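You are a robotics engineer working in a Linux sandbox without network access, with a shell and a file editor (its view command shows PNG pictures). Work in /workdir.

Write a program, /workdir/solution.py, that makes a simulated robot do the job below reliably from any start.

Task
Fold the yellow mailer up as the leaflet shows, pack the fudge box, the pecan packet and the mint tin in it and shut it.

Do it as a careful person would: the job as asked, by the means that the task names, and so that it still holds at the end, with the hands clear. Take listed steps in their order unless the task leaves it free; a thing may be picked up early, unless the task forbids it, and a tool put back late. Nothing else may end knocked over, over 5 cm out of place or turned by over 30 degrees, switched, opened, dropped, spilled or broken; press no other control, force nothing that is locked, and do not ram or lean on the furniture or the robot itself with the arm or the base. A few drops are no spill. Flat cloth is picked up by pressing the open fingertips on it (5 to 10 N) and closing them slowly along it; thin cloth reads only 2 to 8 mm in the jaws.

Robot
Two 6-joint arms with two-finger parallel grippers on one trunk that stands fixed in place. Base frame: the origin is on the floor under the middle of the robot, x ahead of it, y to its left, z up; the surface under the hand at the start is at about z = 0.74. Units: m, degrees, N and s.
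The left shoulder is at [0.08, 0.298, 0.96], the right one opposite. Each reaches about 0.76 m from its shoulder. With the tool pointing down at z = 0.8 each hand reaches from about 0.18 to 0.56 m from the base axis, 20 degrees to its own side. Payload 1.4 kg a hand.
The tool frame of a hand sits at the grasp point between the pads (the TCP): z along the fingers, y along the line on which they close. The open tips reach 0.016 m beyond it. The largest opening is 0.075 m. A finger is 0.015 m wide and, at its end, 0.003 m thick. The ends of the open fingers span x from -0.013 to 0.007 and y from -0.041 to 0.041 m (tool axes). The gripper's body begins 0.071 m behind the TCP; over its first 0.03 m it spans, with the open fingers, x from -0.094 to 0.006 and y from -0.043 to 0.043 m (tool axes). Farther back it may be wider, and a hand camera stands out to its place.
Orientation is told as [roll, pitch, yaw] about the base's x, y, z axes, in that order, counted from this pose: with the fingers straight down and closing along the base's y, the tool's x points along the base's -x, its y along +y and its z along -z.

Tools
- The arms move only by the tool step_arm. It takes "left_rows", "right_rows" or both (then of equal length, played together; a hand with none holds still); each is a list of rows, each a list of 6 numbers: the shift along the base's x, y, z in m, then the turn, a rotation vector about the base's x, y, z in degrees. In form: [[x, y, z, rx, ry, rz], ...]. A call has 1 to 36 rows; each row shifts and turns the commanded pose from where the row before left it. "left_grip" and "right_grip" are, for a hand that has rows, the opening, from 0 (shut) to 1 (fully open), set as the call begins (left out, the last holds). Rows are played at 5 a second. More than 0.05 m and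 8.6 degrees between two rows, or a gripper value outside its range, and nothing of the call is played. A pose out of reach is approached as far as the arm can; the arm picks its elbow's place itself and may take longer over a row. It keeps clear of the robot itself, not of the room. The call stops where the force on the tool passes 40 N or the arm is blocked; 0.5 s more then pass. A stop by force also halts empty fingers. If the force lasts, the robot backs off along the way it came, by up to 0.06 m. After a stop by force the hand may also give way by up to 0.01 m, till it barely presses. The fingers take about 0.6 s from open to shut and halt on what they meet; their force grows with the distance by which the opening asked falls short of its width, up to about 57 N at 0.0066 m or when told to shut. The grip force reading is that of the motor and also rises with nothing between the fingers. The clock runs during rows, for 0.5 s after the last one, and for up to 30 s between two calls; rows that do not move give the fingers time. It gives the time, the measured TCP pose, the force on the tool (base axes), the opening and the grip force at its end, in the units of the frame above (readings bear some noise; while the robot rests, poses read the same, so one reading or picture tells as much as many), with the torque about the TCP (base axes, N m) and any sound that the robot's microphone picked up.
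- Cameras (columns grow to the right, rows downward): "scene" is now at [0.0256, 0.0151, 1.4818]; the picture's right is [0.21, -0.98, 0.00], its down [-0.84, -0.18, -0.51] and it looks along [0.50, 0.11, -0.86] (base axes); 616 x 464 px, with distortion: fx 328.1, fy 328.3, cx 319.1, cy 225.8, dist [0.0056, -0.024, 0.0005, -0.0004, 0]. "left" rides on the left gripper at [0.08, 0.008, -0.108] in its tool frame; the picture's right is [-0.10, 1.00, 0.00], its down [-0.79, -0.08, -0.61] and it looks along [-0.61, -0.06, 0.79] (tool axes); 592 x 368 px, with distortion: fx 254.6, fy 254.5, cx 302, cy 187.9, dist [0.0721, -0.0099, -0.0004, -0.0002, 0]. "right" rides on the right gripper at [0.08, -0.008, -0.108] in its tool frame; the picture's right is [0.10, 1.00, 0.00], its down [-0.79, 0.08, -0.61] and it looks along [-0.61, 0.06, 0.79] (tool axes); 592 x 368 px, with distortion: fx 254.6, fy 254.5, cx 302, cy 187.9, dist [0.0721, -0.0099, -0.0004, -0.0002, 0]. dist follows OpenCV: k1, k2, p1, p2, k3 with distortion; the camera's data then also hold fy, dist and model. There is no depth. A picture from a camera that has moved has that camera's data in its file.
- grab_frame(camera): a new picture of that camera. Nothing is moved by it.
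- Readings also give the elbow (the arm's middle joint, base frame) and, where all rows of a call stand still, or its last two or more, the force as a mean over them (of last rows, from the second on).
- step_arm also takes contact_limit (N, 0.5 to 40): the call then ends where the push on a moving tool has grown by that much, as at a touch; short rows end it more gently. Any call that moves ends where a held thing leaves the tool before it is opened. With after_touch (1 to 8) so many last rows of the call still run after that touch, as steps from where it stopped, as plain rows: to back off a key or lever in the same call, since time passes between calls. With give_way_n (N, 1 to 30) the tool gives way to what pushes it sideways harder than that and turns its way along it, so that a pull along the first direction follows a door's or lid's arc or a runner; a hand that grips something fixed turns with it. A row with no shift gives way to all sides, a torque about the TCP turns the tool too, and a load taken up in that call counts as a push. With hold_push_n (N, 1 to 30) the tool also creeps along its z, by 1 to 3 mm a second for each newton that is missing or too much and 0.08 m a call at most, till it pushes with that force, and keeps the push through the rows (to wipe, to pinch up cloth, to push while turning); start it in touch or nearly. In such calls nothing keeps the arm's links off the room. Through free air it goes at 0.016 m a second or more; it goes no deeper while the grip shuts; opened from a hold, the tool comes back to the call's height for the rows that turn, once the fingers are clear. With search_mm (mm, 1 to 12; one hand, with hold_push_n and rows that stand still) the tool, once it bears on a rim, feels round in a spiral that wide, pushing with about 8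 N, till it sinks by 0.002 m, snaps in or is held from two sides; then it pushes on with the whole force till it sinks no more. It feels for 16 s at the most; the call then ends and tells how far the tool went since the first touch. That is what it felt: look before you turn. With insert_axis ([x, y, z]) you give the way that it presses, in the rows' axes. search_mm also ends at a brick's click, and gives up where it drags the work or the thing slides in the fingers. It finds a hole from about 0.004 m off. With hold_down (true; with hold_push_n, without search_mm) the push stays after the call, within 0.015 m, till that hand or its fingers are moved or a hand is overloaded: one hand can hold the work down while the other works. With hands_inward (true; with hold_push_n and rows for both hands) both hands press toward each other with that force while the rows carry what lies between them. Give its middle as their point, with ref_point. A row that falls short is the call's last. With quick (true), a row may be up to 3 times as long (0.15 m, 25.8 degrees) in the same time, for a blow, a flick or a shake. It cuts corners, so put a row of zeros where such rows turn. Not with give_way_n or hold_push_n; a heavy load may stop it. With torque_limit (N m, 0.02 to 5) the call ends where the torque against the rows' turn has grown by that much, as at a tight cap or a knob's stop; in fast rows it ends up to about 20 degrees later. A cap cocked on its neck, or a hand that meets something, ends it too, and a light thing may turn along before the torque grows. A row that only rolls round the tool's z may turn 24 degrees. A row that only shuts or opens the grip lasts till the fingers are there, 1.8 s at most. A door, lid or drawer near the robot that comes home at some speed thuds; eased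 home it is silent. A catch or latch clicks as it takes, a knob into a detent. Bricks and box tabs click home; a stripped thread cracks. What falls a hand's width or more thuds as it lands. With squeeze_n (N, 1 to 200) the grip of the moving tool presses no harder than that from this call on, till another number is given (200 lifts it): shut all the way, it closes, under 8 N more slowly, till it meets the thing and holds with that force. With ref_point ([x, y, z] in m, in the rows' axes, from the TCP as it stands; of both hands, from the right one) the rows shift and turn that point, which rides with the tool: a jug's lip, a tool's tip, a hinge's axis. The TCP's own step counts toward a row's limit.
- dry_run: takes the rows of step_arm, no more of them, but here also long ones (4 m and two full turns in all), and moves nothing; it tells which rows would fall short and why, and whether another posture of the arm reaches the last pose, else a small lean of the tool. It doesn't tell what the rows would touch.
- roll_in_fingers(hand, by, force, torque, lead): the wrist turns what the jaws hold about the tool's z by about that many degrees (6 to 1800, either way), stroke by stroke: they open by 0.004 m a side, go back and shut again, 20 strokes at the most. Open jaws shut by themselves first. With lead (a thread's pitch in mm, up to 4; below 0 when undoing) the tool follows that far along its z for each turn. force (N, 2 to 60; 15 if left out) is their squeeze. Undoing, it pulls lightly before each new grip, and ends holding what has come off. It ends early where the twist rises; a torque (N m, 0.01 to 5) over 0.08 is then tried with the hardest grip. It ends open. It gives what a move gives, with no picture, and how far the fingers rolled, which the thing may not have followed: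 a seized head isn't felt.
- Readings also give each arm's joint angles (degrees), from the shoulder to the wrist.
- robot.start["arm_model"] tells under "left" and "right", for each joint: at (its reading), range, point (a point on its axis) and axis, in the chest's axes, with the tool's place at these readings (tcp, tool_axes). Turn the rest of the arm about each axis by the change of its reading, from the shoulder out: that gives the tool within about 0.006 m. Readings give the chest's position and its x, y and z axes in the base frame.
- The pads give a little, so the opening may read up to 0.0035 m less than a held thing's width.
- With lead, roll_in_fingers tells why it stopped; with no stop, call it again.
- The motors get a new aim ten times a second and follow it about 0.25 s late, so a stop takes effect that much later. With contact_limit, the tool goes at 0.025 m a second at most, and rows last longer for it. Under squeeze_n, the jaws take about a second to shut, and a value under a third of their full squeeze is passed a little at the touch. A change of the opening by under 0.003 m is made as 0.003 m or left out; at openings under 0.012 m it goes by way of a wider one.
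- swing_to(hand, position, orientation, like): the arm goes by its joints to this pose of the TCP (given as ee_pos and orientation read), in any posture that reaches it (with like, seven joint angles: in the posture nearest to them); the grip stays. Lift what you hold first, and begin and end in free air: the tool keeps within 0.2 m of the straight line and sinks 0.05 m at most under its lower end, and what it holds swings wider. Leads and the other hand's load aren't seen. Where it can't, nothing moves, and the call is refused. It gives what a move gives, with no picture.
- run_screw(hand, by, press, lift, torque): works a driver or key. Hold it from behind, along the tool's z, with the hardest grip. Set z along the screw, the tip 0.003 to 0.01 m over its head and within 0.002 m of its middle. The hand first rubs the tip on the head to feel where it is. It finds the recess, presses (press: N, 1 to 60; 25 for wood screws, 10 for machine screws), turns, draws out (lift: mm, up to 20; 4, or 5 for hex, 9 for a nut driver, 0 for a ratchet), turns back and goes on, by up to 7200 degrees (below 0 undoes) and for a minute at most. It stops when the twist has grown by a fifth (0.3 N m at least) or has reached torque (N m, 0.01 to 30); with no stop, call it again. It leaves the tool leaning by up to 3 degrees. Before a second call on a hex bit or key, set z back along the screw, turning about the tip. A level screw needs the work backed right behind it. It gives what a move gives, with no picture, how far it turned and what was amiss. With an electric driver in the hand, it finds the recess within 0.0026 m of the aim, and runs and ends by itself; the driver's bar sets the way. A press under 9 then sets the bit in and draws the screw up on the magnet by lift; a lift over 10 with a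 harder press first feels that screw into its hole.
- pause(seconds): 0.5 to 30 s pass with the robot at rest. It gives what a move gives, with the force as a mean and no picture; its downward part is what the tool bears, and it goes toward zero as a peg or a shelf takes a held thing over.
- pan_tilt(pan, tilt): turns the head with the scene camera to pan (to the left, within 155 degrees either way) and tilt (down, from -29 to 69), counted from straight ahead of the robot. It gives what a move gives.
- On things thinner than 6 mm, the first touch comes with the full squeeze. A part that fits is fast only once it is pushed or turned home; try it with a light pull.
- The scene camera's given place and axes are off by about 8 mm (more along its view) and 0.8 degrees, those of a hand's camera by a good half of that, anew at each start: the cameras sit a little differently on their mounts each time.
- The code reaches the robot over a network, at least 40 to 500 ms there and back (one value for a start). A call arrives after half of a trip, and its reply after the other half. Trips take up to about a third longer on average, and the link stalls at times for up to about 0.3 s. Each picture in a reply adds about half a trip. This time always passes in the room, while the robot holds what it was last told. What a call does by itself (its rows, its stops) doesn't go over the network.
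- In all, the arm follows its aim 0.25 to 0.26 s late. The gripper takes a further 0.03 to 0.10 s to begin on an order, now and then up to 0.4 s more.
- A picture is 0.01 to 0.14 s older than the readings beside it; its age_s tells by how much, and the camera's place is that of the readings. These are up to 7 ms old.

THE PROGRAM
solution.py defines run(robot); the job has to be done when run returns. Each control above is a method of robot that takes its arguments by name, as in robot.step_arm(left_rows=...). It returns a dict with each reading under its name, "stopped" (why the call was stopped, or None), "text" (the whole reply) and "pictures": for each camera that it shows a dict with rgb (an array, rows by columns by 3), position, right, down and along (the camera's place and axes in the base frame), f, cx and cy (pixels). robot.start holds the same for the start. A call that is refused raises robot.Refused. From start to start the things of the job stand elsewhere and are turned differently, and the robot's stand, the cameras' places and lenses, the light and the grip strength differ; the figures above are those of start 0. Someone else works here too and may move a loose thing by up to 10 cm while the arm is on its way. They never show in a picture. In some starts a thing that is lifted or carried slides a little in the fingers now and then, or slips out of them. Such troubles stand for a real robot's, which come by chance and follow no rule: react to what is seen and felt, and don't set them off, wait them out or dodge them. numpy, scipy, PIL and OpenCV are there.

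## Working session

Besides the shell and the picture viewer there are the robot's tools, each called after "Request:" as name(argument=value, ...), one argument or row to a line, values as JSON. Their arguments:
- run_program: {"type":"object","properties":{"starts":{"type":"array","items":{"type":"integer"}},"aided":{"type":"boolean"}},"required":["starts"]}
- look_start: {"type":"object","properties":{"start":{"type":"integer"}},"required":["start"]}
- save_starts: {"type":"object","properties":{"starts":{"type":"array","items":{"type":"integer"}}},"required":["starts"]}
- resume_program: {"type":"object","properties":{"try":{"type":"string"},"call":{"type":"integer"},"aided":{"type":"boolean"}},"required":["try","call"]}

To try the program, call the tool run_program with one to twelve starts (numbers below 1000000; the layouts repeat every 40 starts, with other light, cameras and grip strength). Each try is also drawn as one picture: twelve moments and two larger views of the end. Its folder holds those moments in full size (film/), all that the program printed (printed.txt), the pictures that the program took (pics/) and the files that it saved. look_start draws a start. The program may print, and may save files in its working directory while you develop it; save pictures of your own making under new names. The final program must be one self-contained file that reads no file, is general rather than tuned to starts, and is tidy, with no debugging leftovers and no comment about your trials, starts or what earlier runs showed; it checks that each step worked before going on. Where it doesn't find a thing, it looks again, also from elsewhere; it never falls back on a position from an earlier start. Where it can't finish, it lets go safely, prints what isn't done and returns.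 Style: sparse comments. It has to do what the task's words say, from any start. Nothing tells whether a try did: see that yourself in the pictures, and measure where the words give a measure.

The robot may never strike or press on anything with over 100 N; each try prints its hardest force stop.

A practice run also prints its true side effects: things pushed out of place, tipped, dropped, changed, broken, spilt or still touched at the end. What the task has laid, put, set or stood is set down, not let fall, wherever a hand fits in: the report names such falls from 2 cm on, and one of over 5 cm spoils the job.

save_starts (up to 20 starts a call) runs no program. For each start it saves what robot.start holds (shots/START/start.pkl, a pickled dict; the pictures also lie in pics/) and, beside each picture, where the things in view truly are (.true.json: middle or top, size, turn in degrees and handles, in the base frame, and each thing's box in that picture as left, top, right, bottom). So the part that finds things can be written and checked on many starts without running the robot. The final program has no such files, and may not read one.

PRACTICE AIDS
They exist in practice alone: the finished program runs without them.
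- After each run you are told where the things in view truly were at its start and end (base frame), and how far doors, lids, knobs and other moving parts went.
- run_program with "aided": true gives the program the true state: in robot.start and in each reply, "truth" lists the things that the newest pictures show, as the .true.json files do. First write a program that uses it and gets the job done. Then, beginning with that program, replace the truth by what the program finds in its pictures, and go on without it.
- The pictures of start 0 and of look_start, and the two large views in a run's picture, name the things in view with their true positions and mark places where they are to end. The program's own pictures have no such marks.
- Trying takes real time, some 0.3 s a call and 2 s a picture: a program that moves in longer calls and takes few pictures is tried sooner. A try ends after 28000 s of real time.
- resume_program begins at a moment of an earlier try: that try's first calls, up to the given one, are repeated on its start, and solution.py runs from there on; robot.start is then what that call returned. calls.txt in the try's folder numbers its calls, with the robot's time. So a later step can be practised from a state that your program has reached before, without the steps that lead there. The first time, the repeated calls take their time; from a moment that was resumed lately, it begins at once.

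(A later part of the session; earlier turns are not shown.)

```bash
cd /workdir; cat steps.py; cat dbg.py; cat solution.py; cat fake.py
```

```text
from sight import *

END = {'back': 1, 'front': -1}
FACING = {'back': 0, 'front': 180}
WALL_WAY = (35, 0, 55), (32, 15, 52), (28, 30, 48), (22, 45, 36), (16, 60, 22), (11, 75, 10), (7, 90, 0), (2, 115, -3), (-3, 147, -10)


def laid(x, y, yaw):
    """The mailer's frame for a place on the table; at yaw 0 its lid points away from the robot."""
    return np.array([x, y, TABLE]), turn(Z, yaw - 90)


def within(frame, pose):
    return frame[0] + frame[1] @ pose[0], frame[1] @ pose[1]


def between(stages, steps):
    stages = np.array(stages, float)
    for a, b in zip(stages, stages[1:]):
        n = int(np.abs((b - a) / steps).max()) + 1
        yield from (a + (b - a) * k / n for k in range(1, n + 1))


class Flap:
    """A panel as something to take hold of: a point of its crease, the ways out from it and along it, and its length."""

    def __init__(self, panel, side, crease, out, along, length):
        self.panel, self.side, self.length = panel, side, MM * length
        self.crease, self.out, self.along = MM * np.r_[crease, 0], out, along
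        self.parent = PANELS[panel][0]

    def grip(self, bent, up=0, lean=28, camera=1):
        """The pinch on it in the mailer's frame, with itself and its parent folded by these angles."""
        R, t = fold({self.parent: up, self.panel: bent})[self.panel]
        tip = self.crease + (self.length - .019) * self.out + MM * (2 + lean / 6) * self.along
        return MM * t + R @ tip, hand_axes(R @ (self.out * cos(lean) + self.along * sin(lean)), -camera * R @ self.along)


EARS = {(side, wall): Flap(f'{side} {wall} ear', side, (90 * s, 82 * end), s * X, end * Y, 48.3) for side, s in SIGN.items() for wall, end in END.items()}
FRONTS = [Flap('front', side, (38 * s, -54), -Y, s * X, 65) for side, s in SIGN.items()]
LINERS = {side: Flap(side + ' liner', side, (165.1 * s, -27), s * X, Y, 62.9) for side, s in SIGN.items()}


def span_pose(hinge, inward, camera, lean, roll, width, push=0):
    """Open jaws across a flat panel: one fingertip stays just behind its crease and bears the push."""
    T = turn(np.cross(Z, inward), roll)
    lever = T @ inward * (width / 2 + .0015)
    tip = hinge + .0015 * inward + (.0007 + .006 * sin(abs(lean))) * Z - lever
    return tip, T @ hand_axes(Z * cos(lean) + camera * sin(lean), camera), np.r_[-push * Z, np.cross(lever, -push * Z)]


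class Job(Sight):
    def point(self, side, x, y, z):
        """A point of the mailer's frame in mm, with x toward that side."""
        return self.t + MM * self.vector(side, x, y, z)

    def vector(self, side, x, y, z):
        return self.R @ [SIGN[side] * x, y, z]

    def axes(self, side, elevation, azimuth, camera=(0, -1, 0)):
        return hand_axes(self.vector(side, *slope(elevation, azimuth)), self.vector(side, *camera))

    def placed(self, pose):
        return within((self.t, self.R), pose)

    def lay(self, near=0):
        return np.array([*self.t[:2], near + wrap(self.yaw() + 90 - near)])

    def width(self, hand):
        return self.reply[hand + '_grip_width']

    def hover(self, hand, tip, R, width, shift):
        self.play({hand: self.swing(hand, tip, R, shift)}, **{hand + '_grip': width / .075})

    def lift(self, hand, *shifts):
        self.arm[hand].q = self.arm[hand].joints(self.reply)
        self.move(hand, (None, None, 0 * Z), *[(self.tip(hand) + shift,) for shift in shifts])

    def release(self, hand, width=.03, back=.05):
        self.move(hand, (None, None, 0 * Z), hold=1)
        self.move(hand, (None,), grip=width / .075, hold=3)
        tip, R = self.arm[hand].place()
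        self.move(hand, (tip - back * R[:, 2],))

    def span(self, hand, place, length, top=36):
        """Catches a flat panel's edge with one finger and rolls it up, so that it stays raised a little."""
        wide = min(.075, length + .016)
        behind, level = (wide - length) / 2, -np.degrees(.0035 / wide)
        place = place[0] + behind * place[1], *place[1:]
        tip, R, _ = span_pose(*place, level, wide)
        self.hover(hand, tip, R, wide, .08 * Z)
        self.move(hand, (tip + .011 * Z, R), step=.02, hold=1)
        self.move(hand, span_pose(*place, level, wide, 1), span_pose(*place, level, wide, 12), step=.004, hold=1)
        held = 0
        for _ in range(5):
            self.move(hand, span_pose(*place, level, length + behind, 12), step=.002, hold=6, grip=(length - .012) / .075, squeeze_n=8)
            width = self.width(hand)
            self.say('caught', hand)
            self.move(hand, *[span_pose(*place, a, width, 12) for a in np.linspace(0, top, 6)], step=.01)
            self.say('rolled', hand)
            held += self.reply[hand + '_gripper_force'] > 2
            self.move(hand, span_pose(*place, top, wide, 12), grip=wide / .075, step=.01, hold=2)
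            if held == 2:
                break
            self.move(hand, span_pose(*place, level, wide, 12), step=.01, hold=1)
        self.lift(hand, .012 * Z, .06 * Z - .03 * place[1])
        self.say('spanned', hand)

    def span_place(self, flap, camera, lean):
        return self.t + self.R @ flap.crease, -self.R @ flap.out, camera * self.R @ flap.along, lean

    def plan_span(self, flap):
        """The best margin, hand and place for spanning that panel."""
        plans = []
        for hand in HANDS:
            for camera in (-1, 1):
                for lean in (0, 8, -8, 16):
                    place = self.span_place(flap, camera, lean)
                    poses = [span_pose(*place, roll, flap.length - .012) for roll in (-3, 18, 36)]
                    poses.append((poses[-1][0] + .05 * Z, poses[-1][1]))
                    plans.append((min(self.arm[hand].margin(poses), 25) - abs(lean) / 4, hand, place))
        return max(plans, key=lambda plan: plan[0])

    def first_bend(self, flap):
        """The angle at which a panel is pinched: the hand has to clear the table."""
        return max(self.angles[flap.panel], 22 if self.angles.get(flap.parent, 0) > 25 else 55)

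    def take(self, hand, flap, lean=28, camera=1):
        """Raises a panel if need be, brings one finger under it and pinches it."""
        up = self.angles.get(flap.parent, 0)
        if up < 25 and self.angles[flap.panel] < 12:
            _, spanner, place = self.plan_span(flap)
            self.away(OTHER[spanner])
            self.span(spanner, place, flap.length)
            if spanner != hand:
                self.away(spanner)
            self.locate()
        raised = self.angles[flap.panel]
        tip, R = self.placed(flap.grip(self.first_bend(flap), up, lean, camera))
        if up > 25 or raised > 36:
            return self.pinch(hand, tip, R, .045)
        out = self.R @ flap.out
        edge = self.t + self.R @ flap.crease + flap.length * (out * cos(raised) + Z * sin(raised))
        middle = edge - .019 * (out * cos(55) + Z * sin(55)) + .0225 * (Z * cos(55) - out * sin(55))
        start = tip + out * ((middle - tip) @ out) + Z * (max(middle[2], TABLE + .015) - tip[2])
        way = out + Z * max(0, raised - 20) / 23
        self.hover(hand, start, R, .045, .03 * way + .04 * Z)
        self.move(hand, (start + .03 * way, R), (start,), step=.008, hold=1)
        self.say('scooped', hand)
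        self.move(hand, (tip,), grip=0, squeeze_n=200, step=.003, hold=4)
        self.say('pinched', hand)
        return self.width(hand) > .001

    def pinch(self, hand, tip, R, width=.04):
        self.hover(hand, tip, R, width, .02 * Z - .04 * R[:, 2])
        self.move(hand, (tip - .04 * R[:, 2], R), (tip,), step=.01, hold=1)
        self.move(hand, (None,), grip=0, squeeze_n=200, hold=4)
        self.say('pinched', hand)
        return self.width(hand) > .001

    def carry(self, hand, grip, stages, push=0):
        """Leads the pinched mailer through stages: x, y, yaw and the angles that the grip takes."""
        steps = [.02, .02, 6, 6, 6][:len(stages[0])]
        self.move(hand, *[(*within(laid(*s[:3]), grip(*s[3:])), -push * Z) for s in between(stages, steps)], hold=1)
        self.t, self.R = laid(*stages[-1][:3])

    def outline(self):
        frames = fold(self.angles)
        return MM * np.concatenate([frames[name][1] + panel[3] @ frames[name][0].T for name, panel in PANELS.items()])

    def lane(self, yaw, x, outline):
        """The place nearest to x at which the mailer, so turned, is clear of the robot and the leaflet."""
        reach = outline @ laid(0, 0, yaw)[1][0]
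        return min(max(x, .12 - reach.min()), self.leaflet - .015 - reach.max())

    def plan_carry(self, hand, grip, goal):
        """How much of the way to the goal would be left and its cost, and the stages that this hand can lead it through."""
        here, outline, arm, plans = self.lay(), self.outline(), self.arm[hand], []
        try:
            first = arm.posture(*self.placed(grip))
        except OutOfReach:
            return (np.inf, 0), []
        for swing in (goal[2] - here[2]) % 360 - np.array([0, 360]):
            for x, y in ((.38, 0), (.34, 0), (.36, .05), (.36, -.05)):
                yaws = np.linspace(here[2], here[2] + swing, int(abs(swing) / 15) + 2)
                stages = [here, *[(self.lane(yaw, x, outline), y, yaw) for yaw in yaws], (*goal[:2], yaws[-1])]
                q, least, done = first, 20, [here]
                for stage in between(stages, (.04, .04, 15)):
                    q, error = arm.real.solve(*within(laid(*stage), grip), q)
                    room = arm.room(q) if error < 5e-4 else 0
                    if room < 7:
                        break
                    least = min(least, room)
                    done.append(stage)
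                left = abs(wrap(done[-1][2] - goal[2])) + 400 * np.linalg.norm(done[-1][:2] - goal[:2])
                plans.append(((round(left / 5), abs(swing) / 20 + 40 * abs(y) - least), done))
        return min(plans, key=lambda plan: plan[0])

    def wall_start(self, hand, wall):
        yaw = FACING[wall] - SIGN[hand] * WALL_WAY[0][0]
        return np.array([self.lane(yaw, .42 if wall == 'front' else .39, self.outline()), .06 * SIGN[hand], yaw])

    def ears(self, wall):
        """The ear by which each hand may raise this wall; its other ear has to stay flat."""
        sides = [side for side in HANDS if self.angles[f'{OTHER[side]} {wall} ear'] < 8]
        return {side if wall == 'back' else OTHER[side]: EARS[side, wall] for side in sides}

    def flap_room(self, hand, flap, lean=28, camera=1, bends=()):
        up = self.angles.get(flap.parent, 0)
        poses = [self.placed(flap.grip(bent, up, lean, camera)) for bent in (self.first_bend(flap), *bends)]
        room = self.arm[hand].margin([(poses[0][0] - .04 * poses[0][1][:, 2] + .02 * Z, poses[0][1]), *poses])
        if room < 3 or up > 25 or self.angles[flap.panel] > 12:
            return room
        on_table = (self.t + self.R @ (flap.crease + (flap.length + .012) * flap.out))[0] > self.leaflet - .43
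        return min(room, self.plan_span(flap)[0] + 2) if on_table else -1

    def wall_way(self, hand, wall):
        start, goal, s, now = self.lay(FACING[wall]), self.wall_start(hand, wall), SIGN[hand], self.angles[wall]
        way = [(np.interp(up, [30, 90], [goal[0], .42]), s * np.interp(up, [0, 90], [.06, .04]), FACING[wall] - s * yaw, up, bent) for yaw, up, bent in WALL_WAY]
        return [(*start, now, self.first_bend(self.ears(wall)[hand])), *[stage for stage in way if stage[3] > now - 5]]

    def ready_hand(self, wall):
        """The hand that can raise this wall from where the mailer lies."""
        for hand, ear in self.ears(wall).items():
            way = self.wall_way(hand, wall)
            poses = [within(laid(*s[:3]), ear.grip(s[4], s[3])) for s in between(way, (.04, .04, 15, 15, 15))]
            if abs(way[0][2] - way[1][2]) < 40 and self.flap_room(hand, ear) > 6 and self.arm[hand].margin(poses) > 4:
                return hand

    def lead(self, wall):
        """Takes the mailer by a flap toward a place from which this wall is raised."""
        plans = []
        flaps = [*FRONTS, *self.ears('back').values(), *self.ears('front').values()] if self.angles['front'] < 25 else FRONTS
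        for flap in flaps:
            goals = [self.wall_start(hand, wall) for hand, ear in self.ears(wall).items() if flap.parent != wall or flap is ear]
            cost = 6 * (flap.panel == 'front') + 8 * (self.angles[flap.panel] < 12)
            for hand in HANDS:
                for lean in (0, -18, 18):
                    for camera in (1, -1):
                        if self.flap_room(hand, flap, lean, camera, (70, 85)) > 5:
                            for goal in goals:
                                (left, effort), stages = self.plan_carry(hand, flap.grip(85, 0, lean, camera), goal)
                                plans.append(((left, effort + cost), stages, hand, flap, lean, camera))
        if not plans:
            raise Trouble('no flap of the mailer is within reach')
        score, stages, hand, flap, lean, camera = min(plans, key=lambda plan: plan[0])
        self.note('lead', score, np.round(stages[-1], 2), hand, flap.panel, lean, camera)
        self.take(hand, flap, lean, camera)
        self.carry(hand, lambda bent: flap.grip(bent, 0, lean, camera), [(*stages[0], self.first_bend(flap)), *[(*stage, 85) for stage in stages]])
        self.angles[flap.panel] = max(self.angles[flap.panel], 42)
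        self.let_go(hand)

    def let_go(self, hand):
        self.say('let go', hand)
        self.release(hand, .04)
        self.away(hand)
        self.locate()

    def raise_wall(self, wall):
        """By one of its ears, bends a wall well over and brings it back; the hand keeps hold."""
        for _ in range(5):
            hand = self.ready_hand(wall)
            if hand:
                break
            self.lead(wall)
        else:
            raise Trouble('the mailer could not be turned')
        ear, s = self.ears(wall)[hand], SIGN[hand]
        self.take(hand, ear)
        stages = self.wall_way(hand, wall)
        grip = lambda up, bent: ear.grip(bent, up)
        self.carry(hand, grip, stages, 2)
        self.say('top', hand)
        self.carry(hand, grip, [*stages[:-4:-1], (.40, -.06 * s, 180 - 15 * s, 82, 0) if wall == 'front' else (.40, 0, 0, 75, 0)], 0)
        self.angles.update({wall: 80 if wall == 'front' else 75, ear.panel: 5})
        self.say('back', hand)
        return hand

    def sweep(self, hand, wall):
        """Pushes an ear in with the fingertips, as far as its crease goes."""
        s, end, up = SIGN[hand], END[wall], self.angles[wall]

        def pose(bent, gap=0):
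            R, t = fold({wall: up, f'{hand} {wall} ear': bent})[f'{hand} {wall} ear']
            tip = MM * (t + R @ [s * 124, end * 70, -4 - gap])
            return self.t + self.R @ tip, self.axes(hand, 55, end * np.interp(bent, [0, 140], [10, -20]), (-1, -.6, .8))
        tip, R = pose(0, 16)
        self.hover(hand, tip, R, 0, self.vector(hand, .045, 0, .07))
        self.move(hand, (tip + self.vector(hand, .045, 0, .005), R), (tip,), step=.015)
        self.say('behind', hand)
        self.move(hand, *map(pose, range(0, 91, 10)), step=.01)
        self.say('90', hand)
        self.move(hand, *map(pose, range(100, 151, 10)), step=.01, hold=1)
        self.say('swept', hand)
        self.move(hand, pose(120, 6), (self.point(hand, 125, end * 18, 30),), (self.point(hand, 160, end * 18, 90),), step=.02)
        self.say('out', hand)
import sys,pickle,glob,os
from core import *
from dev import tsum
np.set_printoptions(precision=4,suppress=True,linewidth=200)
def readlog(d):
    f=open(sorted(glob.glob(f'/workdir/runs/{d}*/log.pkl'))[0],'rb'); o=[]
    while True:
        try: o.append(pickle.load(f))
        except EOFError: return o
class Dbg:
    def dinit(s,resume=None):
        s.n=0; s.log=open('log.pkl','wb'); s.fake=type(s.robot).__name__=='Fake'
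        if resume:
            L=readlog(resume[0]); last=[e for e in L if e['n']<=resume[1]][-1]
            pickle.dump(last,s.log)
            s.__dict__.update(last['d']); s.n=resume[1]
            for a in s.arm.values(): a.force=np.r_[a.force,0,0,0][:6]
            if s.fake:
                for h in HANDS: s.robot.c[h]=list(s.arm[h].command); s.robot.q[h]=s.arm[h].q
    def dump(s,name='state',a=None):
        d={k:v for k,v in s.__dict__.items() if k not in('robot','log','n','fake')}; d['reply']={k:v for k,v in s.reply.items() if k!='pictures'}
        pickle.dump(dict(n=s.n,name=name,args=a,d=d),s.log); s.log.flush()
    def call(s,name,**a):
        T={t['name']:t for t in s.reply.get('truth',[])}
        if name!='grab_frame' and s.n: s.dump() if False else None
        r=super().call(name,**a); s.n+=1
        s.dump(name,a)
        if name=='grab_frame' and not s.fake:
            p=r['pictures'][a['camera']]; pickle.dump(p,open(f"p{s.n:03d}_{a['camera']}.pkl",'wb'))
        ex=' '.join(l for l in r['text'].split('\n') if not l.startswith(('time','left_','right_','chest','head','left joints','right joints')))
        if ex.strip() and name!='grab_frame': print(f'  <{s.n}>',ex[:200])
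        return r
    def say(s,tag,*hs):
        o=f'[{s.n}] {tag} '
        for h in hs:
            t=s.tip(h); e=s.arm[h].place()[0]-t; F=np.array(s.reply[h+'_force'])
            if hasattr(s,'R'): t,e,F=s.R.T@(t-s.t),s.R.T@e,s.R.T@F
            o+=f'{h[0]}{np.round(t*1e3).astype(int)} e{np.round(e*1e3).astype(int)} F{np.round(F).astype(int)} w{s.reply[h+"_grip_width"]*1e3:.1f}/{s.reply[h+"_gripper_force"]:.0f} '.replace('  ',' ').replace('  ',' ').replace('[ ','[')
        print(o,'|',tsum(s.reply)); s.dump()
    def truthpose(s):
        for t in s.reply.get('truth',[]):
            if t['name']=='yellow mailer': return np.array([*t['centre'][:2],.74]),turn(Z,t['yaw'])
    def setgauge(s):
        if s.truthpose(): t,R=s.truthpose(); G=s.R@R.T; s.gauge=(s.t-G@t,G)
    def truthframe(s):
        if s.truthpose() and not s.fake: t,R=s.truthpose(); s.t,s.R=s.gauge[0]+s.gauge[1]@t,s.gauge[1]@R
    def note(s,*a): print(*[np.round(np.array(x,float),2) if isinstance(x,(tuple,np.ndarray)) else x for x in a])
    def locate(s):
        s.call('grab_frame',camera='scene'); s.truthframe(); s.truthangles()
    def truthangles(s):
        if not hasattr(s,'angles'): s.angles={n:0. for n in NAMES.values()}
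        if not s.fake:
            for t in s.reply.get('truth',[]):
                if t['name'][14:] in NAMES: s.angles[NAMES[t['name'][14:]]]=t['now']
NAMES={'front wall':'front','back wall':'back','lid':'lid','tuck flap':'flap'}
for h in HANDS: NAMES.update({f'{h} front ear':f'{h} front ear',f'{h} back ear':f'{h} back ear',f'{h} outer wall':f'{h} wall',f'{h} wall top':f'{h} rim',f'{h} inner wall':f'{h} liner',f'{h} lid wing':f'{h} wing'})
import sys; sys.path.insert(0,'/workdir')
from dbg import *
from steps import *
class B(Dbg,Job):
    pass
def run(robot):
    b=B(robot); b.dinit(('023',25)); b.setgauge(); b.leaflet=.70; b.locate()
    b.let_go(b.raise_wall('front'))
    h=b.raise_wall('back'); b.locate()
    k=OTHER[h]
    b.carry(h,lambda a:EARS[h,'back'].grip(0,a),[(*b.lay(),75),(*b.lay(),76)],6); b.locate(); b.say('held',h)
    b.span(k,b.span_place(LINERS[k],-1,8),LINERS[k].length); b.locate()
    b.sweep(k,'back'); b.locate()
    b.sweep(k,'front'); b.locate()
import pickle,numpy as np
from dev import *
class Fake:
    fake=True
    class Refused(Exception): pass
    def __init__(s,start=0):
        s.start=pickle.load(open(f'/workdir/shots/{start}/start.pkl','rb')); s.last=dict(s.start)
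        s.K={h:Kin(s.start,h) for h in H}; s.q={h:s.K[h].q0.copy() for h in H}
        s.c={h:list(s.K[h].fk(s.q[h])) for h in H}; s.t=0
    def rep(s):
        r=dict(s.last); r['stopped']=None; r['text']=''; r['time']=s.t
        for h in H:
            p,R=s.K[h].fk(s.q[h]); r[h+'_ee_pos']=list(p); r[h+'_orientation']=list(R2ori(R))
            a=np.zeros(7); a[J]=np.degrees(s.q[h]); r[h+'_joint angles']=list(a)
        s.last=r; return r
    def step_arm(s,**k):
        for h in H:
            if h+'_grip' in k: s.last[h+'_grip_width']=.075*k[h+'_grip']; s.last[h+'_gripper_force']=5
            for row in k.get(h+'_rows',[]):
                s.c[h]=[s.c[h][0]+row[:3],Rot.from_rotvec(row[3:],degrees=True).as_matrix()@s.c[h][1]]
                s.q[h]=s.K[h].ik(*s.c[h],s.q[h])[0]
        s.t+=.5+.2*max(len(k.get(h+'_rows',[])) for h in H)
        return s.rep()
    def grab_frame(s,camera): return dict(pictures={camera:s.start['pictures'][camera]},text='')
    def pause(s,seconds): s.t+=seconds; return s.rep()
if __name__=='__main__':
    import runpy,os,sys
    os.chdir('/workdir/tmp'); f=Fake(int(sys.argv[1]) if len(sys.argv)>1 else 0); runpy.run_path('/workdir/solution.py')['run'](f); print('ok t',f.t)
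```

```bash
cd /workdir; cat see.py; cat sight.py
```

```text
from core import *
from scipy.ndimage import map_coordinates

TABLE = .74
MM = .001
HALF = 1.35
FINGER = (0, .01, .002), (.05, .052, .02), (.075, .105, .035), (.095, .105, .04)


def mirrored(half):
    return half + [(-x, y) for x, y in half[::-1]]


def make_panels():
    """Each panel's parent, a point and the direction of its crease, and its outline, in mm on the flat blank."""
    panels = {
        'base': (None, (0, 0), X, mirrored([(93.4, -54), (93.4, 54)])),
        'front': ('base', (0, -54), -X, mirrored([(4, -108.6), (9, -112.5), (11, -119), (90, -119), (90, -54)])),
        'back': ('base', (0, 54), X, mirrored([(90, 54), (90, 119)])),
        'lid': ('back', (0, 119), X, mirrored([(82, 119), (82, 223.7)])),
        'flap': ('lid', (0, 223.7), X, mirrored([(77, 223.7), (77, 264), (74.6, 273), (68, 279.4), (59, 281.8)]))}
    ear = [(90, 57), (136, 57), (138.3, 60), (138.3, 104), (116, 117), (90, 117.5)]
    wing = [(82, 121), (95, 124), (110, 134), (125, 150), (137.7, 168), (137.7, 199), (82, 216.5)]
    for side, s in SIGN.items():
        for name, parent, outline in (
                ('front ear', 'front', [(x, -y) for x, y in ear]), ('back ear', 'back', ear), ('wing', 'lid', wing),
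                ('wall', 'base', [(93.4, -55.4), (158.3, -55.4), (158.3, 55.4), (93.4, 55.4)]),
                ('rim', side + ' wall', [(158.3, -50.8), (165.1, -50.8), (165.1, 50.8), (158.3, 50.8)]),
                ('liner', side + ' rim', [(165.1, -50.8), (228, -49.5), (228, 49.5), (165.1, 50.8)])):
            panels[f'{side} {name}'] = parent, (s * outline[0][0], 0), -s * Y, [(s * x, y) for x, y in outline]
    for name, (parent, point, axis, outline) in panels.items():
        order = 1 if cv2.contourArea(np.float32(outline), True) > 0 else -1
        panels[name] = parent, np.r_[point, 0.], axis, np.c_[outline[::order], np.zeros(len(outline))]
    return panels


PANELS = make_panels()


def fold(angles):
    """Each panel's axes and origin in the mailer's frame."""
    frames = {'base': (np.eye(3), HALF * Z)}
    for name, (parent, point, axis, _) in PANELS.items():
        if parent:
            (R, t), bend = frames[parent], turn(axis, angles.get(name, 0))
            frames[name] = R @ bend, t + R @ (point - bend @ point)
    return frames


def border(outline, step=4):
    """Points along an outline, with the outward directions."""
    points, normals = [], []
    for a, b in zip(outline, np.roll(outline, -1, 0)):
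        n = max(1, int(np.linalg.norm(b - a) / step))
        points += [a + (b - a) * (k + .5) / n for k in range(n)]
        normals += [np.cross(unit(b - a), Z)] * n
    return np.array(points), np.array(normals)


BORDERS = {name: border(panel[3]) for name, panel in PANELS.items()}


def least_squares(residuals, x, rounds=3):
    for _ in range(rounds):
        r = residuals(x)
        J = np.array([residuals(x + 1e-5 * e) - r for e in np.eye(len(x))]).T / 1e-5
        w = (1 + r ** 2 / 4) ** -.5
        x = x - np.linalg.lstsq(J * w[:, None], r * w, rcond=None)[0]
    return x


class View:
    """A picture with its camera."""

    def __init__(self, picture):
        self.rgb = picture['rgb']
        self.p = np.array(picture['position'], float)
        self.R = Rotation.from_matrix(np.array([picture[k] for k in ('right', 'down', 'along')]).T).as_matrix()
        self.told = self.p, self.R
        self.K = np.array([[picture['f'], 0, picture['cx']], [0, picture.get('fy', picture['f']), picture['cy']], [0, 0, 1.]])
        self.dist = np.array(picture.get('dist', [0] * 5), float)
        r, g, b = np.moveaxis(self.rgb.astype(np.float32), 2, 0)
        self.yellow = np.minimum(r, 1.4 * g) - b
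        self.share = self.yellow / (np.maximum(r, g) + 12)
        self.hidden = np.zeros(r.shape, np.uint8)

    def project(self, points):
        c = (points - self.p) @ self.R
        x, y = np.moveaxis(c[..., :2] / np.maximum(c[..., 2:], .001), -1, 0)
        k1, k2, p1, p2, k3 = self.dist
        r = np.minimum(x * x + y * y, 3)
        gain = 1 + r * (k1 + r * (k2 + r * k3))
        bent = np.stack([x * gain + 2 * p1 * x * y + p2 * (r + 2 * x * x), y * gain + 2 * p2 * x * y + p1 * (r + 2 * y * y)], -1)
        return np.clip(bent * np.diag(self.K)[:2] + self.K[:2, 2], -3000, 3000)

    def on_plane(self, pixels, z):
        flat = cv2.undistortPoints(np.array(pixels, float).reshape(-1, 1, 2), self.K, self.dist).reshape(-1, 2)
        rays = np.c_[flat, np.ones(len(flat))] @ self.R.T
        return self.p + rays * (z - self.p[2]) / rays[:, 2:]

    def sample(self, image, pixels, outside=0):
        return map_coordinates(image, [pixels[..., 1], pixels[..., 0]], order=1, cval=outside, output=np.float32)

    def clear(self, pixels):
        return self.sample(self.hidden, pixels, 1) == 0

    def hide_hand(self, tip, R, width, margin=8):
        mask = np.zeros_like(self.hidden)
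        parts = [[(x, y, -up) for up in (.078, .11) for x in (-.105, .006) for y in (-.055, .055)]]
        for s in (-1, 1):
            parts.append([point for up, back, thick in FINGER for point in ((.005, s * width / 2, -up), (.005, s * (width / 2 + thick), -up), (-back, s * width / 2, -up))])
        for part in parts:
            cv2.fillConvexPoly(mask, cv2.convexHull(np.int32(self.project(tip + np.array(part) @ R.T))), 1)
        self.hidden |= cv2.dilate(mask, np.ones((2 * margin + 1,) * 2))

    def apex(self, near):
        """Where a fingertip ends in front of the card, close to that pixel."""
        u, v = np.meshgrid(near[0] + np.arange(-30, 30, .25), near[1] + np.arange(-26, 26, .25))
        yellow = self.sample(self.yellow, np.stack([u, v], -1))
        card = self.sample(self.share, np.stack([u, v], -1)) > .45
        if card.mean() < .5:
            return None
        level = cv2.blur(yellow * card, (41, 41)) / (cv2.blur(np.float32(card), (41, 41)) + 1e-6)
        labels = cv2.connectedComponents(np.uint8(yellow <= np.maximum(.55 * level, 15)))[1]
        finger = labels == np.bincount(labels[-1][labels[-1] > 0], minlength=2)[1:].argmax() + 1
        if not finger.any():
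            return None
        top = v[finger].min()
        end, stem = finger & (v < top + 1.5), finger & (abs(v - top - 6) < .5)
        if top < v.min() + 2 or not stem.any() or np.ptp(u[stem]) > 14 or abs(u[stem].mean() - u[end].mean()) > 4:
            return None
        return np.array([u[end].mean(), top])


def flat_shape(yaw, cell=4, size=300):
    image = np.zeros((2 * size // cell + 1,) * 2, np.float32)
    for panel in PANELS.values():
        cv2.fillPoly(image, [np.int32((panel[3] @ turn(Z, yaw).T + size)[:, :2] / cell * 16)], 1, shift=4)
    return image


def find_blank(view, middle, reach, yaws, cell=4):
    """The place and turn at which the flat blank covers the yellow best, and the share of it that is seen yellow."""
    span = MM * cell * np.arange(-((reach + 300) // cell), (reach + 300) // cell + 1)
    x, y = np.meshgrid(middle[0] + span, middle[1] + span)
    pixels = view.project(np.stack([x, y, np.full(x.shape, TABLE + .0027)], -1))
    evidence = np.float32(np.where(view.sample(view.share, pixels) > .42, 1, -.4) * view.clear(pixels))
    best = -np.inf,
    for yaw in yaws:
        shape = flat_shape(yaw, cell)
        _, score, _, (i, j) = cv2.minMaxLoc(cv2.matchTemplate(evidence, shape, cv2.TM_CCORR))
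        best = max(best, (score / shape.sum(), x[0, i + 300 // cell], y[j + 300 // cell, 0], yaw))
    return np.array([best[1], best[2], TABLE]), best[3], best[0]


def flat_outline():
    shape = flat_shape(0, 1)
    points, normals = map(np.concatenate, zip(*BORDERS.values()))
    outside = [shape[tuple(np.int32(np.round(points + d * normals + 300))[:, 1::-1].T)] == 0 for d in (2, 4, 6)]
    free = np.all(outside, 0)
    return points[free] + 2 * HALF * Z, normals[free]


OUTLINE = flat_outline()


def match_outline(view, points, normals, reach):
    """For points of the card's outline: the nearby edge of the yellow, its direction, and which were found."""
    pixels = view.project(points)
    along = view.project(points + MM * np.cross(Z, normals)) - pixels
    scale = np.linalg.norm(along, axis=1) + 1e-9
    across = along[:, ::-1] * [1, -1] / scale[:, None]
    across *= np.sign(((view.project(points + MM * normals) - pixels) * across).sum(1))[:, None]
    steps = np.arange(-reach - 3, reach + 3.1, .5)
    line = pixels[:, None] + across[:, None] * steps[:, None]
    yellow, share = view.sample(view.yellow, line), view.sample(view.share, line)
    rows = np.arange(len(points))[:, None]
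    window = (yellow[:, 4:-8] - yellow[:, 8:-4]).argmax(1)[:, None] + np.arange(1, 12)
    slope = yellow[rows, window]
    offset = steps[window[:, 0]] + .5 * np.clip((slope - slope[:, -1:]) / (slope[:, :1] - slope[:, -1:] + .001), 0, 1).sum(1) - .25
    found = (share[rows, window][:, 0] > .45) & (share[rows, window][:, -1] < .3) & view.clear(line[rows, window]).all(1) & view.clear(pixels)
    return pixels + across * offset[:, None], across * np.sqrt(np.minimum(scale, 1))[:, None], found


def place_camera(view, t, R):
    """Moves the camera to where it sees the flat blank as pictured; tells how much of the outline fits."""
    points, normals = t + MM * OUTLINE[0] @ R.T, OUTLINE[1] @ R.T
    p, axes, x = view.p, view.R, np.zeros(6)

    def residuals(x):
        view.p, view.R = p + .02 * x[:3], rotation(.05 * x[3:]) @ axes
        return np.r_[((view.project(points[found]) - edge[found]) * across[found]).sum(1) / max(.5, reach / 4), x]
    for reach in (20, 20, 12, 8, 4, 3):
        edge, across, found = match_outline(view, points, normals, reach)
        x = least_squares(residuals, x)
        misfit = residuals(x)[:-6]
    return int((abs(misfit) < 2.5).sum())
from see import *


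def hand_axes(back, camera):
    """Tool axes from the direction fingertip to wrist and the side on which the camera is to be."""
    z = -unit(back)
    x = unit(camera - z * (z @ camera))
    return np.array([x, np.cross(z, x), z]).T


def slope(elevation, azimuth):
    return np.array([cos(elevation) * cos(azimuth), cos(elevation) * sin(azimuth), sin(elevation)])


class Sight(Body):
    """Keeps the mailer's frame (t, R), and fits the arms and cameras to pictures of the flat blank."""

    def __init__(self, robot):
        super().__init__(robot)
        self.start = {key: robot.start[key] for key in ('arm_model', 'chest axes', 'chest position')}
        self.error = {h: np.zeros(18) for h in HANDS}
        self.shots, self.layings, self.scene_error = [], [], (np.zeros(3), np.eye(3))

    def mount(self, hand, error):
        """A hand camera's place and axes, seen from the fingertips."""
        s = -SIGN[hand]
        along = unit([-.609, -.06 * s, .791])
        right = unit(np.cross([-.787, -.078 * s, -.612], along))
        return [.08, .0078 * s, -.1083] - TIP + error[12:15], rotation(error[15:]) @ np.array([right, np.cross(along, right), along]).T

    def look(self, camera):
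        view = View(self.call('grab_frame', camera=camera)['pictures'][camera])
        if camera == 'scene':
            view.p, view.R = view.p + self.scene_error[0], self.scene_error[1] @ view.R
            return view
        arm = self.arm[camera]
        place, axes = self.mount(camera, np.zeros(18))
        view.q = arm.read.solve(view.p - view.R @ axes.T @ place, view.R @ axes.T, arm.joints(self.reply), .1)[0]
        view.tip, view.tool = arm.place(view.q)
        place, axes = self.mount(camera, self.error[camera])
        view.p, view.R = view.tip + view.tool @ place, view.tool @ axes
        return view

    def away(self, *hands):
        self.play({h: self.swing(h, np.array([.25, -SIGN[h] * .45, 1.]), turn(Y, -20) @ DOWN) for h in hands or HANDS})

    def vantage(self, hand, target, back, camera, distance):
        """A pose from which the hand's camera sees the target past the fingertips."""
        R = hand_axes(back, camera)
        tip = target - distance * R @ unit([-.082, 0, .124])
        return tip, R

    def shoot(self, hand):
        view, width = self.look(hand), self.reply[hand + '_grip_width']
        corners = [np.array([.0065, s * (width / 2 + .001), 0]) for s in ((-1, 1) if width > .01 else (0,))]
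        tips = [(corner, view.apex(view.project(view.tip + view.tool @ corner))) for corner in corners]
        view.hide_hand(view.tip, view.tool, width)
        t, yaw, _ = find_blank(view, self.t, 48, self.yaw() + np.arange(-8, 9, 2))
        R = turn(Z, yaw)
        if place_camera(view, t, R) < 80:
            return False
        self.shots.append(dict(hand=hand, q=view.q, laying=len(self.layings) - 1, p=R.T @ (view.p - t), R=R.T @ view.R,
                               lens=(view.K, view.dist), tips=[tip for tip in tips if tip[1] is not None]))
        self.adjust()
        return True

    def yaw(self):
        return np.degrees(np.arctan2(self.R[1, 0], self.R[0, 0]))

    def adjust(self):
        spread = np.r_[[.035] * 6, [.003] * 3, [.009] * 3, [.007] * 3, [.008] * 3]
        lens = View.__new__(View)

        def unpack(x):
            errors = dict(zip(HANDS, x[:36].reshape(2, 18) * spread))
            return errors, [(t + [.02 * a, .02 * b, 0], turn(Z, yaw + 3 * c)) for (t, yaw), (a, b, c) in zip(self.layings, x[36:].reshape(-1, 3))]

        def residuals(x):
            errors, layings = unpack(x)
            chains, parts = {h: Chain(self.start, h, errors[h][:12]) for h in HANDS}, [x / 1.5]
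            for shot in self.shots:
                tip, tool = chains[shot['hand']].forward(shot['q'])[:2]
                t, R = layings[shot['laying']]
                (lens.p, lens.R), (lens.K, lens.dist) = self.mount(shot['hand'], errors[shot['hand']]), shot['lens']
                seen = R @ shot['R'] @ lens.R.T
                parts += [(t + R @ shot['p'] - seen @ lens.p - tip) / .002, rotvec(seen @ tool.T) / .008]
                parts += [(lens.project(corner) - pixel) / .7 for corner, pixel in shot['tips']]
            return np.concatenate(parts)
        self.error, layings = unpack(least_squares(residuals, np.zeros(36 + 3 * len(self.layings)), 5))
        self.t, self.R = layings[-1]
        for h in HANDS:
            self.arm[h].real = Chain(self.start, h, self.error[h][:12])

    def survey(self, poses):
        """Finds the flat blank from above, then fits both arms and all cameras to it."""
        self.away()
        scene = self.look('scene')
        self.t, yaw, share = find_blank(scene, (.42, 0), 320, range(0, 360, 4))
        if share < .7:
            raise Trouble('the flat mailer is not in sight')
        self.R = turn(Z, yaw)
        self.layings.append((self.t, yaw))
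        for hand in HANDS:
            s = -SIGN[hand]
            for elevation, azimuth, camera, distance in poses:
                for pull in (0, .04, .08, .12):
                    target = self.t + self.R @ [0, .02, 0] + pull * unit((self.arm[hand].real.points[0] - self.t) * [1, 1, 0])
                    try:
                        self.play({hand: self.swing(hand, *self.vantage(hand, target, slope(elevation, s * azimuth), slope(0, s * camera), distance))}, 3, **{hand + '_grip': 1})
                    except OutOfReach:
                        continue
                    self.shoot(hand)
                    break
            self.away(hand)
        place_camera(scene, self.t, self.R)
        self.scene_error = scene.p - scene.told[0], scene.R @ scene.told[1].T
```

View /workdir/start0/pics/000_scene.png

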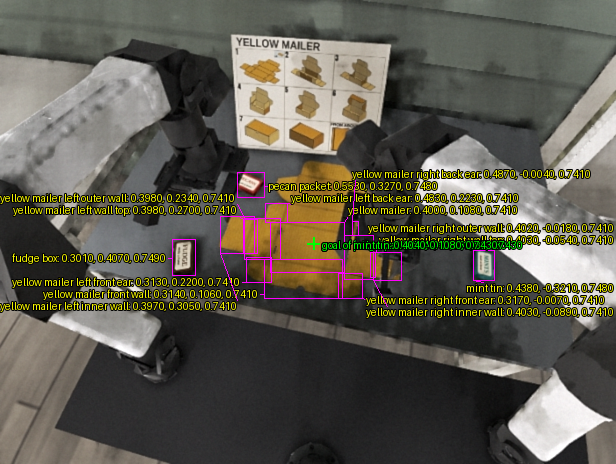

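```bash
cd /workdir; ls runs | tail -5; ls runs/042_start0; cat runs/042_start0/printed.txt | tail -40; cat dev.py | head -60; cat geo.py; cat mont.py; cat shots/0/pics/000_scene.true.json | head -c 5000
```

```text
038_start0
039_start0
040_start0
041_start0
042_start0
calls.txt
film
film.png
log.pkl
p026_scene.pkl
p040_scene.pkl
p050_scene.pkl
p060_scene.pkl
p069_scene.pkl
p083_scene.pkl
p090_scene.pkl
p092_scene.pkl
p108_scene.pkl
pics
printed.txt
solution.py
lead [ 0.  -7.6] [  0.39   0.06 -35.  ] left front -18 1
[63] pinched l[-35 -56 46] e[-2 -6 1] F[0 0 4] w2.3/57  | M[0.405, 0.041, 0.742] y115 t0 F=78 lfe=-1 rfe=-1 lbe=1 rbe=1 
[64] let go l[-36 -61 46] e[-1 3 1] F[0 2 0] w2.3/57  | M[0.381, 0.053, 0.742] y-127 t1 F=84 lfe=-1 rfe=-1 lbe=1 rbe=1 
[74] caught l[117 80 8] e[-7 2 -8] F[2 1 15] w51.9/6  | M[0.379, 0.05, 0.742] y-127 t0 F=72 rfe=-1 lbe=1 rbe=1 rw=1 
[75] rolled l[109 80 22] e[-7 2 -4] F[2 -2 15] w46.0/6  | M[0.38, 0.052, 0.742] y-127 t0 F=72 rfe=-1 lbe=1 rbe=41 rw=1 
[78] caught l[119 81 8] e[-9 1 -8] F[4 2 15] w46.8/7  | M[0.379, 0.051, 0.742] y-127 t0 F=72 rfe=-1 lbe=1 rbe=5 rw=1 
[79] rolled l[111 80 23] e[-10 2 -7] F[3 -1 12] w42.5/12  | M[0.379, 0.051, 0.742] y-127 t0 F=72 rfe=-1 lbe=1 rbe=47 rw=1 
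[81] spanned l[153 81 90] e[-5 -1 -1] F[0 0 0] w64.7/0  | M[0.379, 0.051, 0.742] y-127 t0 F=72 rfe=-1 lbe=1 rbe=19 rw=1 
[85] scooped r[109 91 18] e[0 -2 -3] F[2 -1 2] w44.5/0  | M[0.38, 0.053, 0.741] y-127 t0 F=72 rfe=-1 lbe=1 rbe=19 rw=1 
[86] pinched r[100 91 31] e[7 -3 -5] F[0 0 0] w2.0/57  | M[0.391, 0.061, 0.742] y-128 t0 F=72 rfe=-1 lbe=1 rbe=52 rw=1 
[88] top r[114 18 30] e[5 10 -5] F[2 -2 10] w2.3/57  | M[0.395, 0.038, 0.745] y-84 t2 F=70 B=140 rfe=-1 lbe=-5 rbe=-6 ro=1 rt=1 rw=1 
[89] back r[119 70 41] e[1 -7 -6] F[-1 -2 2] w2.0/57  | M[0.424, 0.01, 0.742] y-106 t0 F=70 B=77 rfe=-1 lbe=-1 rbe=-14 rt=1 rw=1 
[92] held r[126 68 36] e[-6 10 -1] F[2 1 6] w2.0/57  | M[0.427, 0.019, 0.742] y-114 t0 F=70 B=72 rfe=-1 lbe=-1 rbe=-8 rt=1 rw=1 
[96] caught l[-198 -29 6] e[4 2 -6] F[1 0 14] w51.1/2  | M[0.426, 0.02, 0.742] y-113 t0 B=72 lfe=-1 lbe=-1 rbe=-8 rt=1 rw=1 
[97] rolled l[-186 -28 22] e[6 1 -5] F[-2 -1 13] w49.9/0  | M[0.426, 0.02, 0.742] y-113 t0 B=72 lfe=-1 lbe=-1 rbe=-8 rt=1 rw=1 
[100] caught l[-201 -29 5] e[7 2 -5] F[-4 -1 16] w60.8/9  | M[0.427, 0.02, 0.742] y-113 t0 B=72 lfe=-1 lbe=-1 rbe=-8 rt=1 rw=1 
[101] rolled l[-189 -28 27] e[6 1 -7] F[-2 -2 14] w60.8/8  | M[0.427, 0.02, 0.742] y-113 t0 B=72 lfe=-1 lbe=-1 rbe=-8 lt=2 li=38 rt=1 rw=1 
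[104] caught l[-200 -29 5] e[7 2 -5] F[-3 1 14] w61.6/9  | M[0.427, 0.021, 0.742] y-113 t0 B=72 lfe=-1 lbe=-1 rbe=-8 lt=-4 li=9 rt=1 rw=1 
[105] rolled l[-189 -28 26] e[5 1 -6] F[-2 -2 14] w61.6/8  | M[0.427, 0.021, 0.742] y-113 t0 B=72 lfe=-1 lbe=-1 rbe=-7 lt=1 li=44 rt=1 rw=1 
[107] spanned l[-227 -26 93] e[1 -2 -2] F[0 0 0] w74.9/0  | M[0.427, 0.021, 0.742] y-113 t0 B=72 lfe=-1 rfe=-1 rbe=-7 li=16 rt=1 rw=1 
Traceback (most recent call last):
  File "solution.py", line 13, in run
    b.sweep(k,'back'); b.locate()
    ~~~~~~~^^^^^^^^^^
  File "/workdir/steps.py", line 288, in sweep
    self.hover(hand, tip, R, 0, self.vector(hand, .045, 0, .07))
    ~~~~~~~~~~^^^^^^^^^^^^^^^^^^^^^^^^^^^^^^^^^^^^^^^^^^^^^^^^^^
  File "/workdir/steps.py", line 73, in hover
    self.play({hand: self.swing(hand, tip, R, shift)}, **{hand + '_grip': width / .075})
                     ~~~~~~~~~~^^^^^^^^^^^^^^^^^^^^^
  File "/workdir/core.py", line 202, in swing
    goal = arm.real.nearly(tip + shift, R, arm.posture(tip, R))
                                           ~~~~~~~~~~~^^^^^^^^
  File "/workdir/core.py", line 136, in posture
    raise OutOfReach(f'the {self.name} hand cannot reach {np.round(tip, 3)}')
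core.OutOfReach: the left hand cannot reach [0.555 0.118 0.75 ]
import numpy as np, time, json, pickle, os
from scipy.spatial.transform import Rotation as Rot
np.set_printoptions(precision=4,suppress=True,linewidth=200)
R0=np.diag([-1.,1,-1])
H=('left','right')
def ori2R(o): return Rot.from_euler('xyz',o,degrees=True).as_matrix()@R0
def R2ori(R): return Rot.from_matrix(R@R0).as_euler('xyz',degrees=True)
def rv(R): return Rot.from_matrix(R).as_rotvec(degrees=True)
def rot(axis,deg): return Rot.from_rotvec(np.array(axis,float)/np.linalg.norm(axis)*np.radians(deg)).as_matrix()
X,Y,Z=np.eye(3)
TIP=np.array([-0.002,0,0.016])
SH={'front wall':'F','back wall':'B','left front ear':'lfe','right front ear':'rfe','left back ear':'lbe','right back ear':'rbe','left outer wall':'lo','left wall top':'lt','left inner wall':'li','right outer wall':'ro','right wall top':'rt','right inner wall':'ri','lid':'L','left lid wing':'lw','right lid wing':'rw','tuck flap':'T'}
def tsum(r):
    s=''
    T={t['name']:t for t in r.get('truth',[])}
    m=T.get('yellow mailer')
    if m: s+=f"M{m['centre']} y{m['yaw']:.0f} t{m['tilt']} "
    for n,k in SH.items():
        t=T.get('yellow mailer '+n)
        if t and abs(t['now'])>=1: s+=f"{k}={t['now']:.0f} "
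    return s
from kin import *
def readlog(d):
    import glob
    f=open(glob.glob(f'/workdir/runs/{d}*/log.pkl')[0],'rb'); o=[]
    while True:
        try: o.append(pickle.load(f))
        except EOFError: return o
class Bot:
    def __init__(s,robot,resume=None):
        s.r=robot; s.last=robot.start; s.n=0
        s.cmd={h:s.pose(h) for h in H}
        s.log=open('log.pkl','wb')
        if resume:
            for e in readlog(resume[0]):
                if e['n']<=resume[1]: s.cmd=e['cmd']; s.K=e['K']; s.n=e['n']; s.last=e['r']; pickle.dump(e,s.log)
            s.n=resume[1]
        else: s.K={h:Kin(robot.start,h) for h in H}; s.rec(None)
    def rec(s,args):
        pickle.dump(dict(n=s.n,cmd=s.cmd,K=s.K,args=args,r={k:v for k,v in s.last.items() if k!='pictures'}),s.log); s.log.flush()
    def q(s,h): return np.radians(np.array(s.last[h+'_joint angles'])[J])
    def pose(s,h): return [np.array(s.last[h+'_ee_pos']),ori2R(s.last[h+'_orientation'])]
    def tip(s,h,t=TIP):
        p,R=s.pose(h); return p+R@t
    def ctip(s,h,t=TIP):
        p,R=s.cmd[h]; return p+R@t
    def show(s,tag,hs=H):
        r=s.last
        o=f"[{s.n}] {tag} "
        for h in hs:
            o+=f"{h[0]}tip{np.round(s.tip(h)*1000,1)} d{np.round((s.ctip(h)-s.tip(h))*1000,1)} F{r[h+'_force']} "
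        ex=[l for l in r['text'].split('\n') if not l.startswith(('time','left_','right_','chest','head','left joints','right joints'))]
        print(o,'|',tsum(r),'|',' '.join(ex)[:130])
    def path(s,tag='',step=.03,rstep=7,**kw):
        # kw[h]=list of (tip,R) waypoints
        hs=[h for h in H if h in kw]
        W={h:kw.pop(h) for h in hs}
        for h in hs:
            if isinstance(W[h],tuple): W[h]=[W[h]]
        rows={h:[] for h in hs}
import numpy as np, pickle, cv2
from kin import *
from model import PAN, frames
TIP=np.array([-0.002,0,0.016])
def sdf(P,tip,R,w=0):
    t=(P-tip)@R+TIP; x,y,u=t[...,0],np.abs(t[...,1]),.016-t[...,2]
    xs=-np.interp(u,[0,.055,.072],[.010,.055,.105]); th=np.interp(u,[0,.03,.05,.075,.095],[.002,.0095,.018,.035,.04])
    m=np.maximum
    f=m(m(m(x-.004,(xs-x)*.78),m((y-w/2-th)*.93,w/2-y)),m(-u,u-.095))
    b=m(m(m(x-.006,-.1-x),y-.048),m(.085-u,u-.125))
    c=m(np.hypot(x+.044,y)-.035,m(.11-u,u-.24))
    cam=np.sqrt((x-.083)**2+y**2+(u-.128)**2)-.022
    st=m(np.hypot(y,u-.128)-.006,m(-x,x-.083))
    return np.minimum.reduce([f,b,c,cam,st])
def cloud(w=0):
    g=np.stack(np.meshgrid(np.arange(-.11,.11,.004),np.arange(-.084,.085,.004),np.arange(-.228,.017,.004),indexing='ij'),-1).reshape(-1,3)
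    d=sdf(g,TIP,np.eye(3),w); return g[(d<=0.0005)&(d>-.004)]-TIP
_C={}
def pts(tip,R,w=0):
    if w not in _C: _C[w]=cloud(w)
    return tip+_C[w]@R.T
def _grid(poly):
    lo,hi=poly.min(0),poly.max(0); o=[]
    for x in np.arange(lo[0]+.001,hi[0],.004):
        for y in np.arange(lo[1]+.001,hi[1],.004):
            if cv2.pointPolygonTest((poly*1e3).astype(np.float32),(x*1e3,y*1e3),False)>=0: o.append((x,y,0))
    for a,b in zip(poly,np.roll(poly,-1,0)):
        n=int(np.linalg.norm(b-a)/.002)+1; o+=[(*(a+(b-a)*k/n),0) for k in range(n)]
    return np.array(o)
G={n:_grid(p['poly']) for n,p in PAN.items()}
def clear(ang,tip,R,w=0,names=None):
    F=frames(ang,t=np.array([0,0,.00135])); return {n:sdf(G[n]@F[n][0].T+F[n][1],tip,R,w).min()*1e3-1.35 for n in names or PAN}
def hand(el,az,c=(0,-1,0),s=1):
    e,a=np.radians([el,az]); m=np.array([s,1,1]); z=-np.array([np.cos(e)*np.cos(a),np.cos(e)*np.sin(a),np.sin(e)])*m
    x=np.array(c,float)*m; x-=z*(x@z); x/=np.linalg.norm(x); return np.array([x,np.cross(z,x),z]).T
st=pickle.load(open('/workdir/shots/0/start.pkl','rb')); KK={1:Kin(st,'right'),-1:Kin(st,'left')}
RM=np.array([[0,1,0],[-1,0,0],[0,0,1.]])
def reach(tip,R,s=1,M=(.38,0,.74)):
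    K=KK[s]; Rb=RM@R; p=RM@tip+M-Rb@TIP; best=None
    for q0 in (np.radians([0,40,80,40,90,0]),np.radians([-s*10,40,60,40,90+s*40,0]),np.radians([-s*10,40,60,40,90-s*40,0])):
        q,e=K.ik(p,Rb,q0)
        if e<1e-4: return np.degrees(np.minimum(q-K.lim[:,0],K.lim[:,1]-q).min()),np.degrees(q).round()
    return -99,None
import sys,glob
from PIL import Image,ImageDraw
# usage: mont.py out cols scale files...
out,cols,sc=sys.argv[1],int(sys.argv[2]),float(sys.argv[3])
fs=sys.argv[4:]
ims=[]
for f in fs:
    m=Image.open(f).convert('RGB')
    if f.endswith('left.png') or f.endswith('right.png'): m=m.rotate(180)
    m=m.resize((int(m.width*sc),int(m.height*sc)),Image.LANCZOS)
    ImageDraw.Draw(m).text((3,3),f.split('/')[-1],fill=(0,255,0)); ims.append(m)
w=max(m.width for m in ims);h=max(m.height for m in ims)
W=Image.new('RGB',(w*cols,h*((len(ims)+cols-1)//cols)))
for i,m in enumerate(ims): W.paste(m,((i%cols)*w,(i//cols)*h))
W.save(out)
{"time_s": 0.0, "things": [{"name": "yellow mailer", "centre": [0.4, 0.108, 0.741], "size": [0.186, 0.108, 0.003], "yaw": -89.0, "tilt": 0, "foot_top_z": [0.74, 0.743], "box": [270, 222, 344, 272]}, {"name": "fudge box", "centre": [0.301, 0.407, 0.749], "size": [0.085, 0.048, 0.018], "yaw": -158.0, "tilt": 0, "foot_top_z": [0.74, 0.758], "box": [172, 239, 195, 275]}, {"name": "yellow mailer inside", "top": [0.404, 0.108, 0.743], "size": [0.142, 0.081], "yaw": -89.0}, {"name": "pecan packet", "centre": [0.553, 0.327, 0.748], "size": [0.075, 0.05, 0.017], "yaw": -106.0, "tilt": 0, "foot_top_z": [0.74, 0.757], "box": [237, 172, 264, 197]}, {"name": "mint tin", "centre": [0.438, -0.321, 0.748], "size": [0.07, 0.044, 0.017], "yaw": 178.0, "tilt": 0, "foot_top_z": [0.74, 0.757], "box": [473, 250, 494, 280]}, {"name": "yellow mailer right front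 ear", "centre": [0.317, -0.007, 0.741], "handles": [[0.321, -0.025, 0.741]], "moves": "turns", "axis": [-1.0, -0.02, 0.0], "pivot": [0.314, 0.017, 0.741], "now": -0.0, "shut_open": [90.0, 0.0], "box": [338, 273, 362, 298]}, {"name": "yellow mailer left front ear", "centre": [0.313, 0.22, 0.741], "handles": [[0.317, 0.238, 0.741]], "moves": "turns", "axis": [1.0, 0.02, 0.0], "pivot": [0.312, 0.196, 0.741], "now": -0.0, "shut_open": [90.0, 0.0], "box": [246, 257, 271, 282]}, {"name": "yellow mailer right outer wall", "centre": [0.402, -0.018, 0.741], "moves": "turns", "axis": [-1.0, -0.02, 0.0], "pivot": [0.402, 0.015, 0.741], "now": -0.0, "shut_open": [90.0, 0.0], "box": [344, 235, 373, 279]}, {"name": "yellow mailer front wall", "centre": [0.314, 0.106, 0.741], "moves": "turns", "axis": [-0.02, 1.0, 0.0], "pivot": [0.346, 0.107, 0.741], "now": 0.0, "shut_open": [90.0, 0.0], "box": [264, 259, 342, 298]}, {"name": "yellow mailer right wall top", "centre": [0.403, -0.054, 0.741], "moves": "turns", "axis": [-1.0, -0.02, 0.0], "pivot": [0.403, -0.05, 0.741], "now": 0.0, "shut_open": [90.0, 0.0], "box": [370, 252, 375, 277]}, {"name": "yellow mailer left wall top", "centre": [0.398, 0.27, 0.741], "moves": "turns", "axis": [1.0, 0.02, 0.0], "pivot": [0.398, 0.266, 0.741], "now": 0.0, "shut_open": [90.0, 0.0], "box": [243, 219, 257, 253]}, {"name": "yellow mailer right inner wall", "centre": [0.403, -0.089, 0.741], "handles": [[0.404, -0.113, 0.741]], "moves": "turns", "axis": [-1.0, -0.02, 0.0], "pivot": [0.403, -0.057, 0.741], "now": 0.0, "shut_open": [90.0, 0.0], "box": [373, 252, 401, 280]}, {"name": "yellow mailer left inner wall", "centre": [0.397, 0.305, 0.741], "handles": [[0.397, 0.329, 0.741]], "moves": "turns", "axis": [1.0, 0.02, 0.0], "pivot": [0.398, 0.273, 0.741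], "now": 0.0, "shut_open": [90.0, 0.0], "box": [220, 216, 254, 253]}, {"name": "yellow mailer left outer wall", "centre": [0.398, 0.234, 0.741], "moves": "turns", "axis": [1.0, 0.02, 0.0], "pivot": [0.399, 0.201, 0.741], "now": -0.0, "shut_open": [90.0, 0.0], "box": [244, 218, 280, 259]}, {"name": "yellow mailer left back ear", "centre": [0.483, 0.223, 0.741], "handles": [[0.479, 0.241, 0.741]], "moves": "turns", "axis": [1.0, 0.02, 0.0], "pivot": [0.486, 0.199, 0.741], "now": 0.0, "shut_open": [90.0, 0.0], "box": [265, 203, 287, 222]}, {"name": "yellow mailer right back ear", "centre": [0.487, -0.004, 0.741], "handles": [[0.484, -0.023, 0.741]], "moves": "turns", "axis": [-1.0, -0.02, 0.0], "pivot": [0.489, 0.019, 0.741], "now": 0.0, "shut_open": [90.0, 0.0], "box": [352, 221, 358, 235]}]}
```

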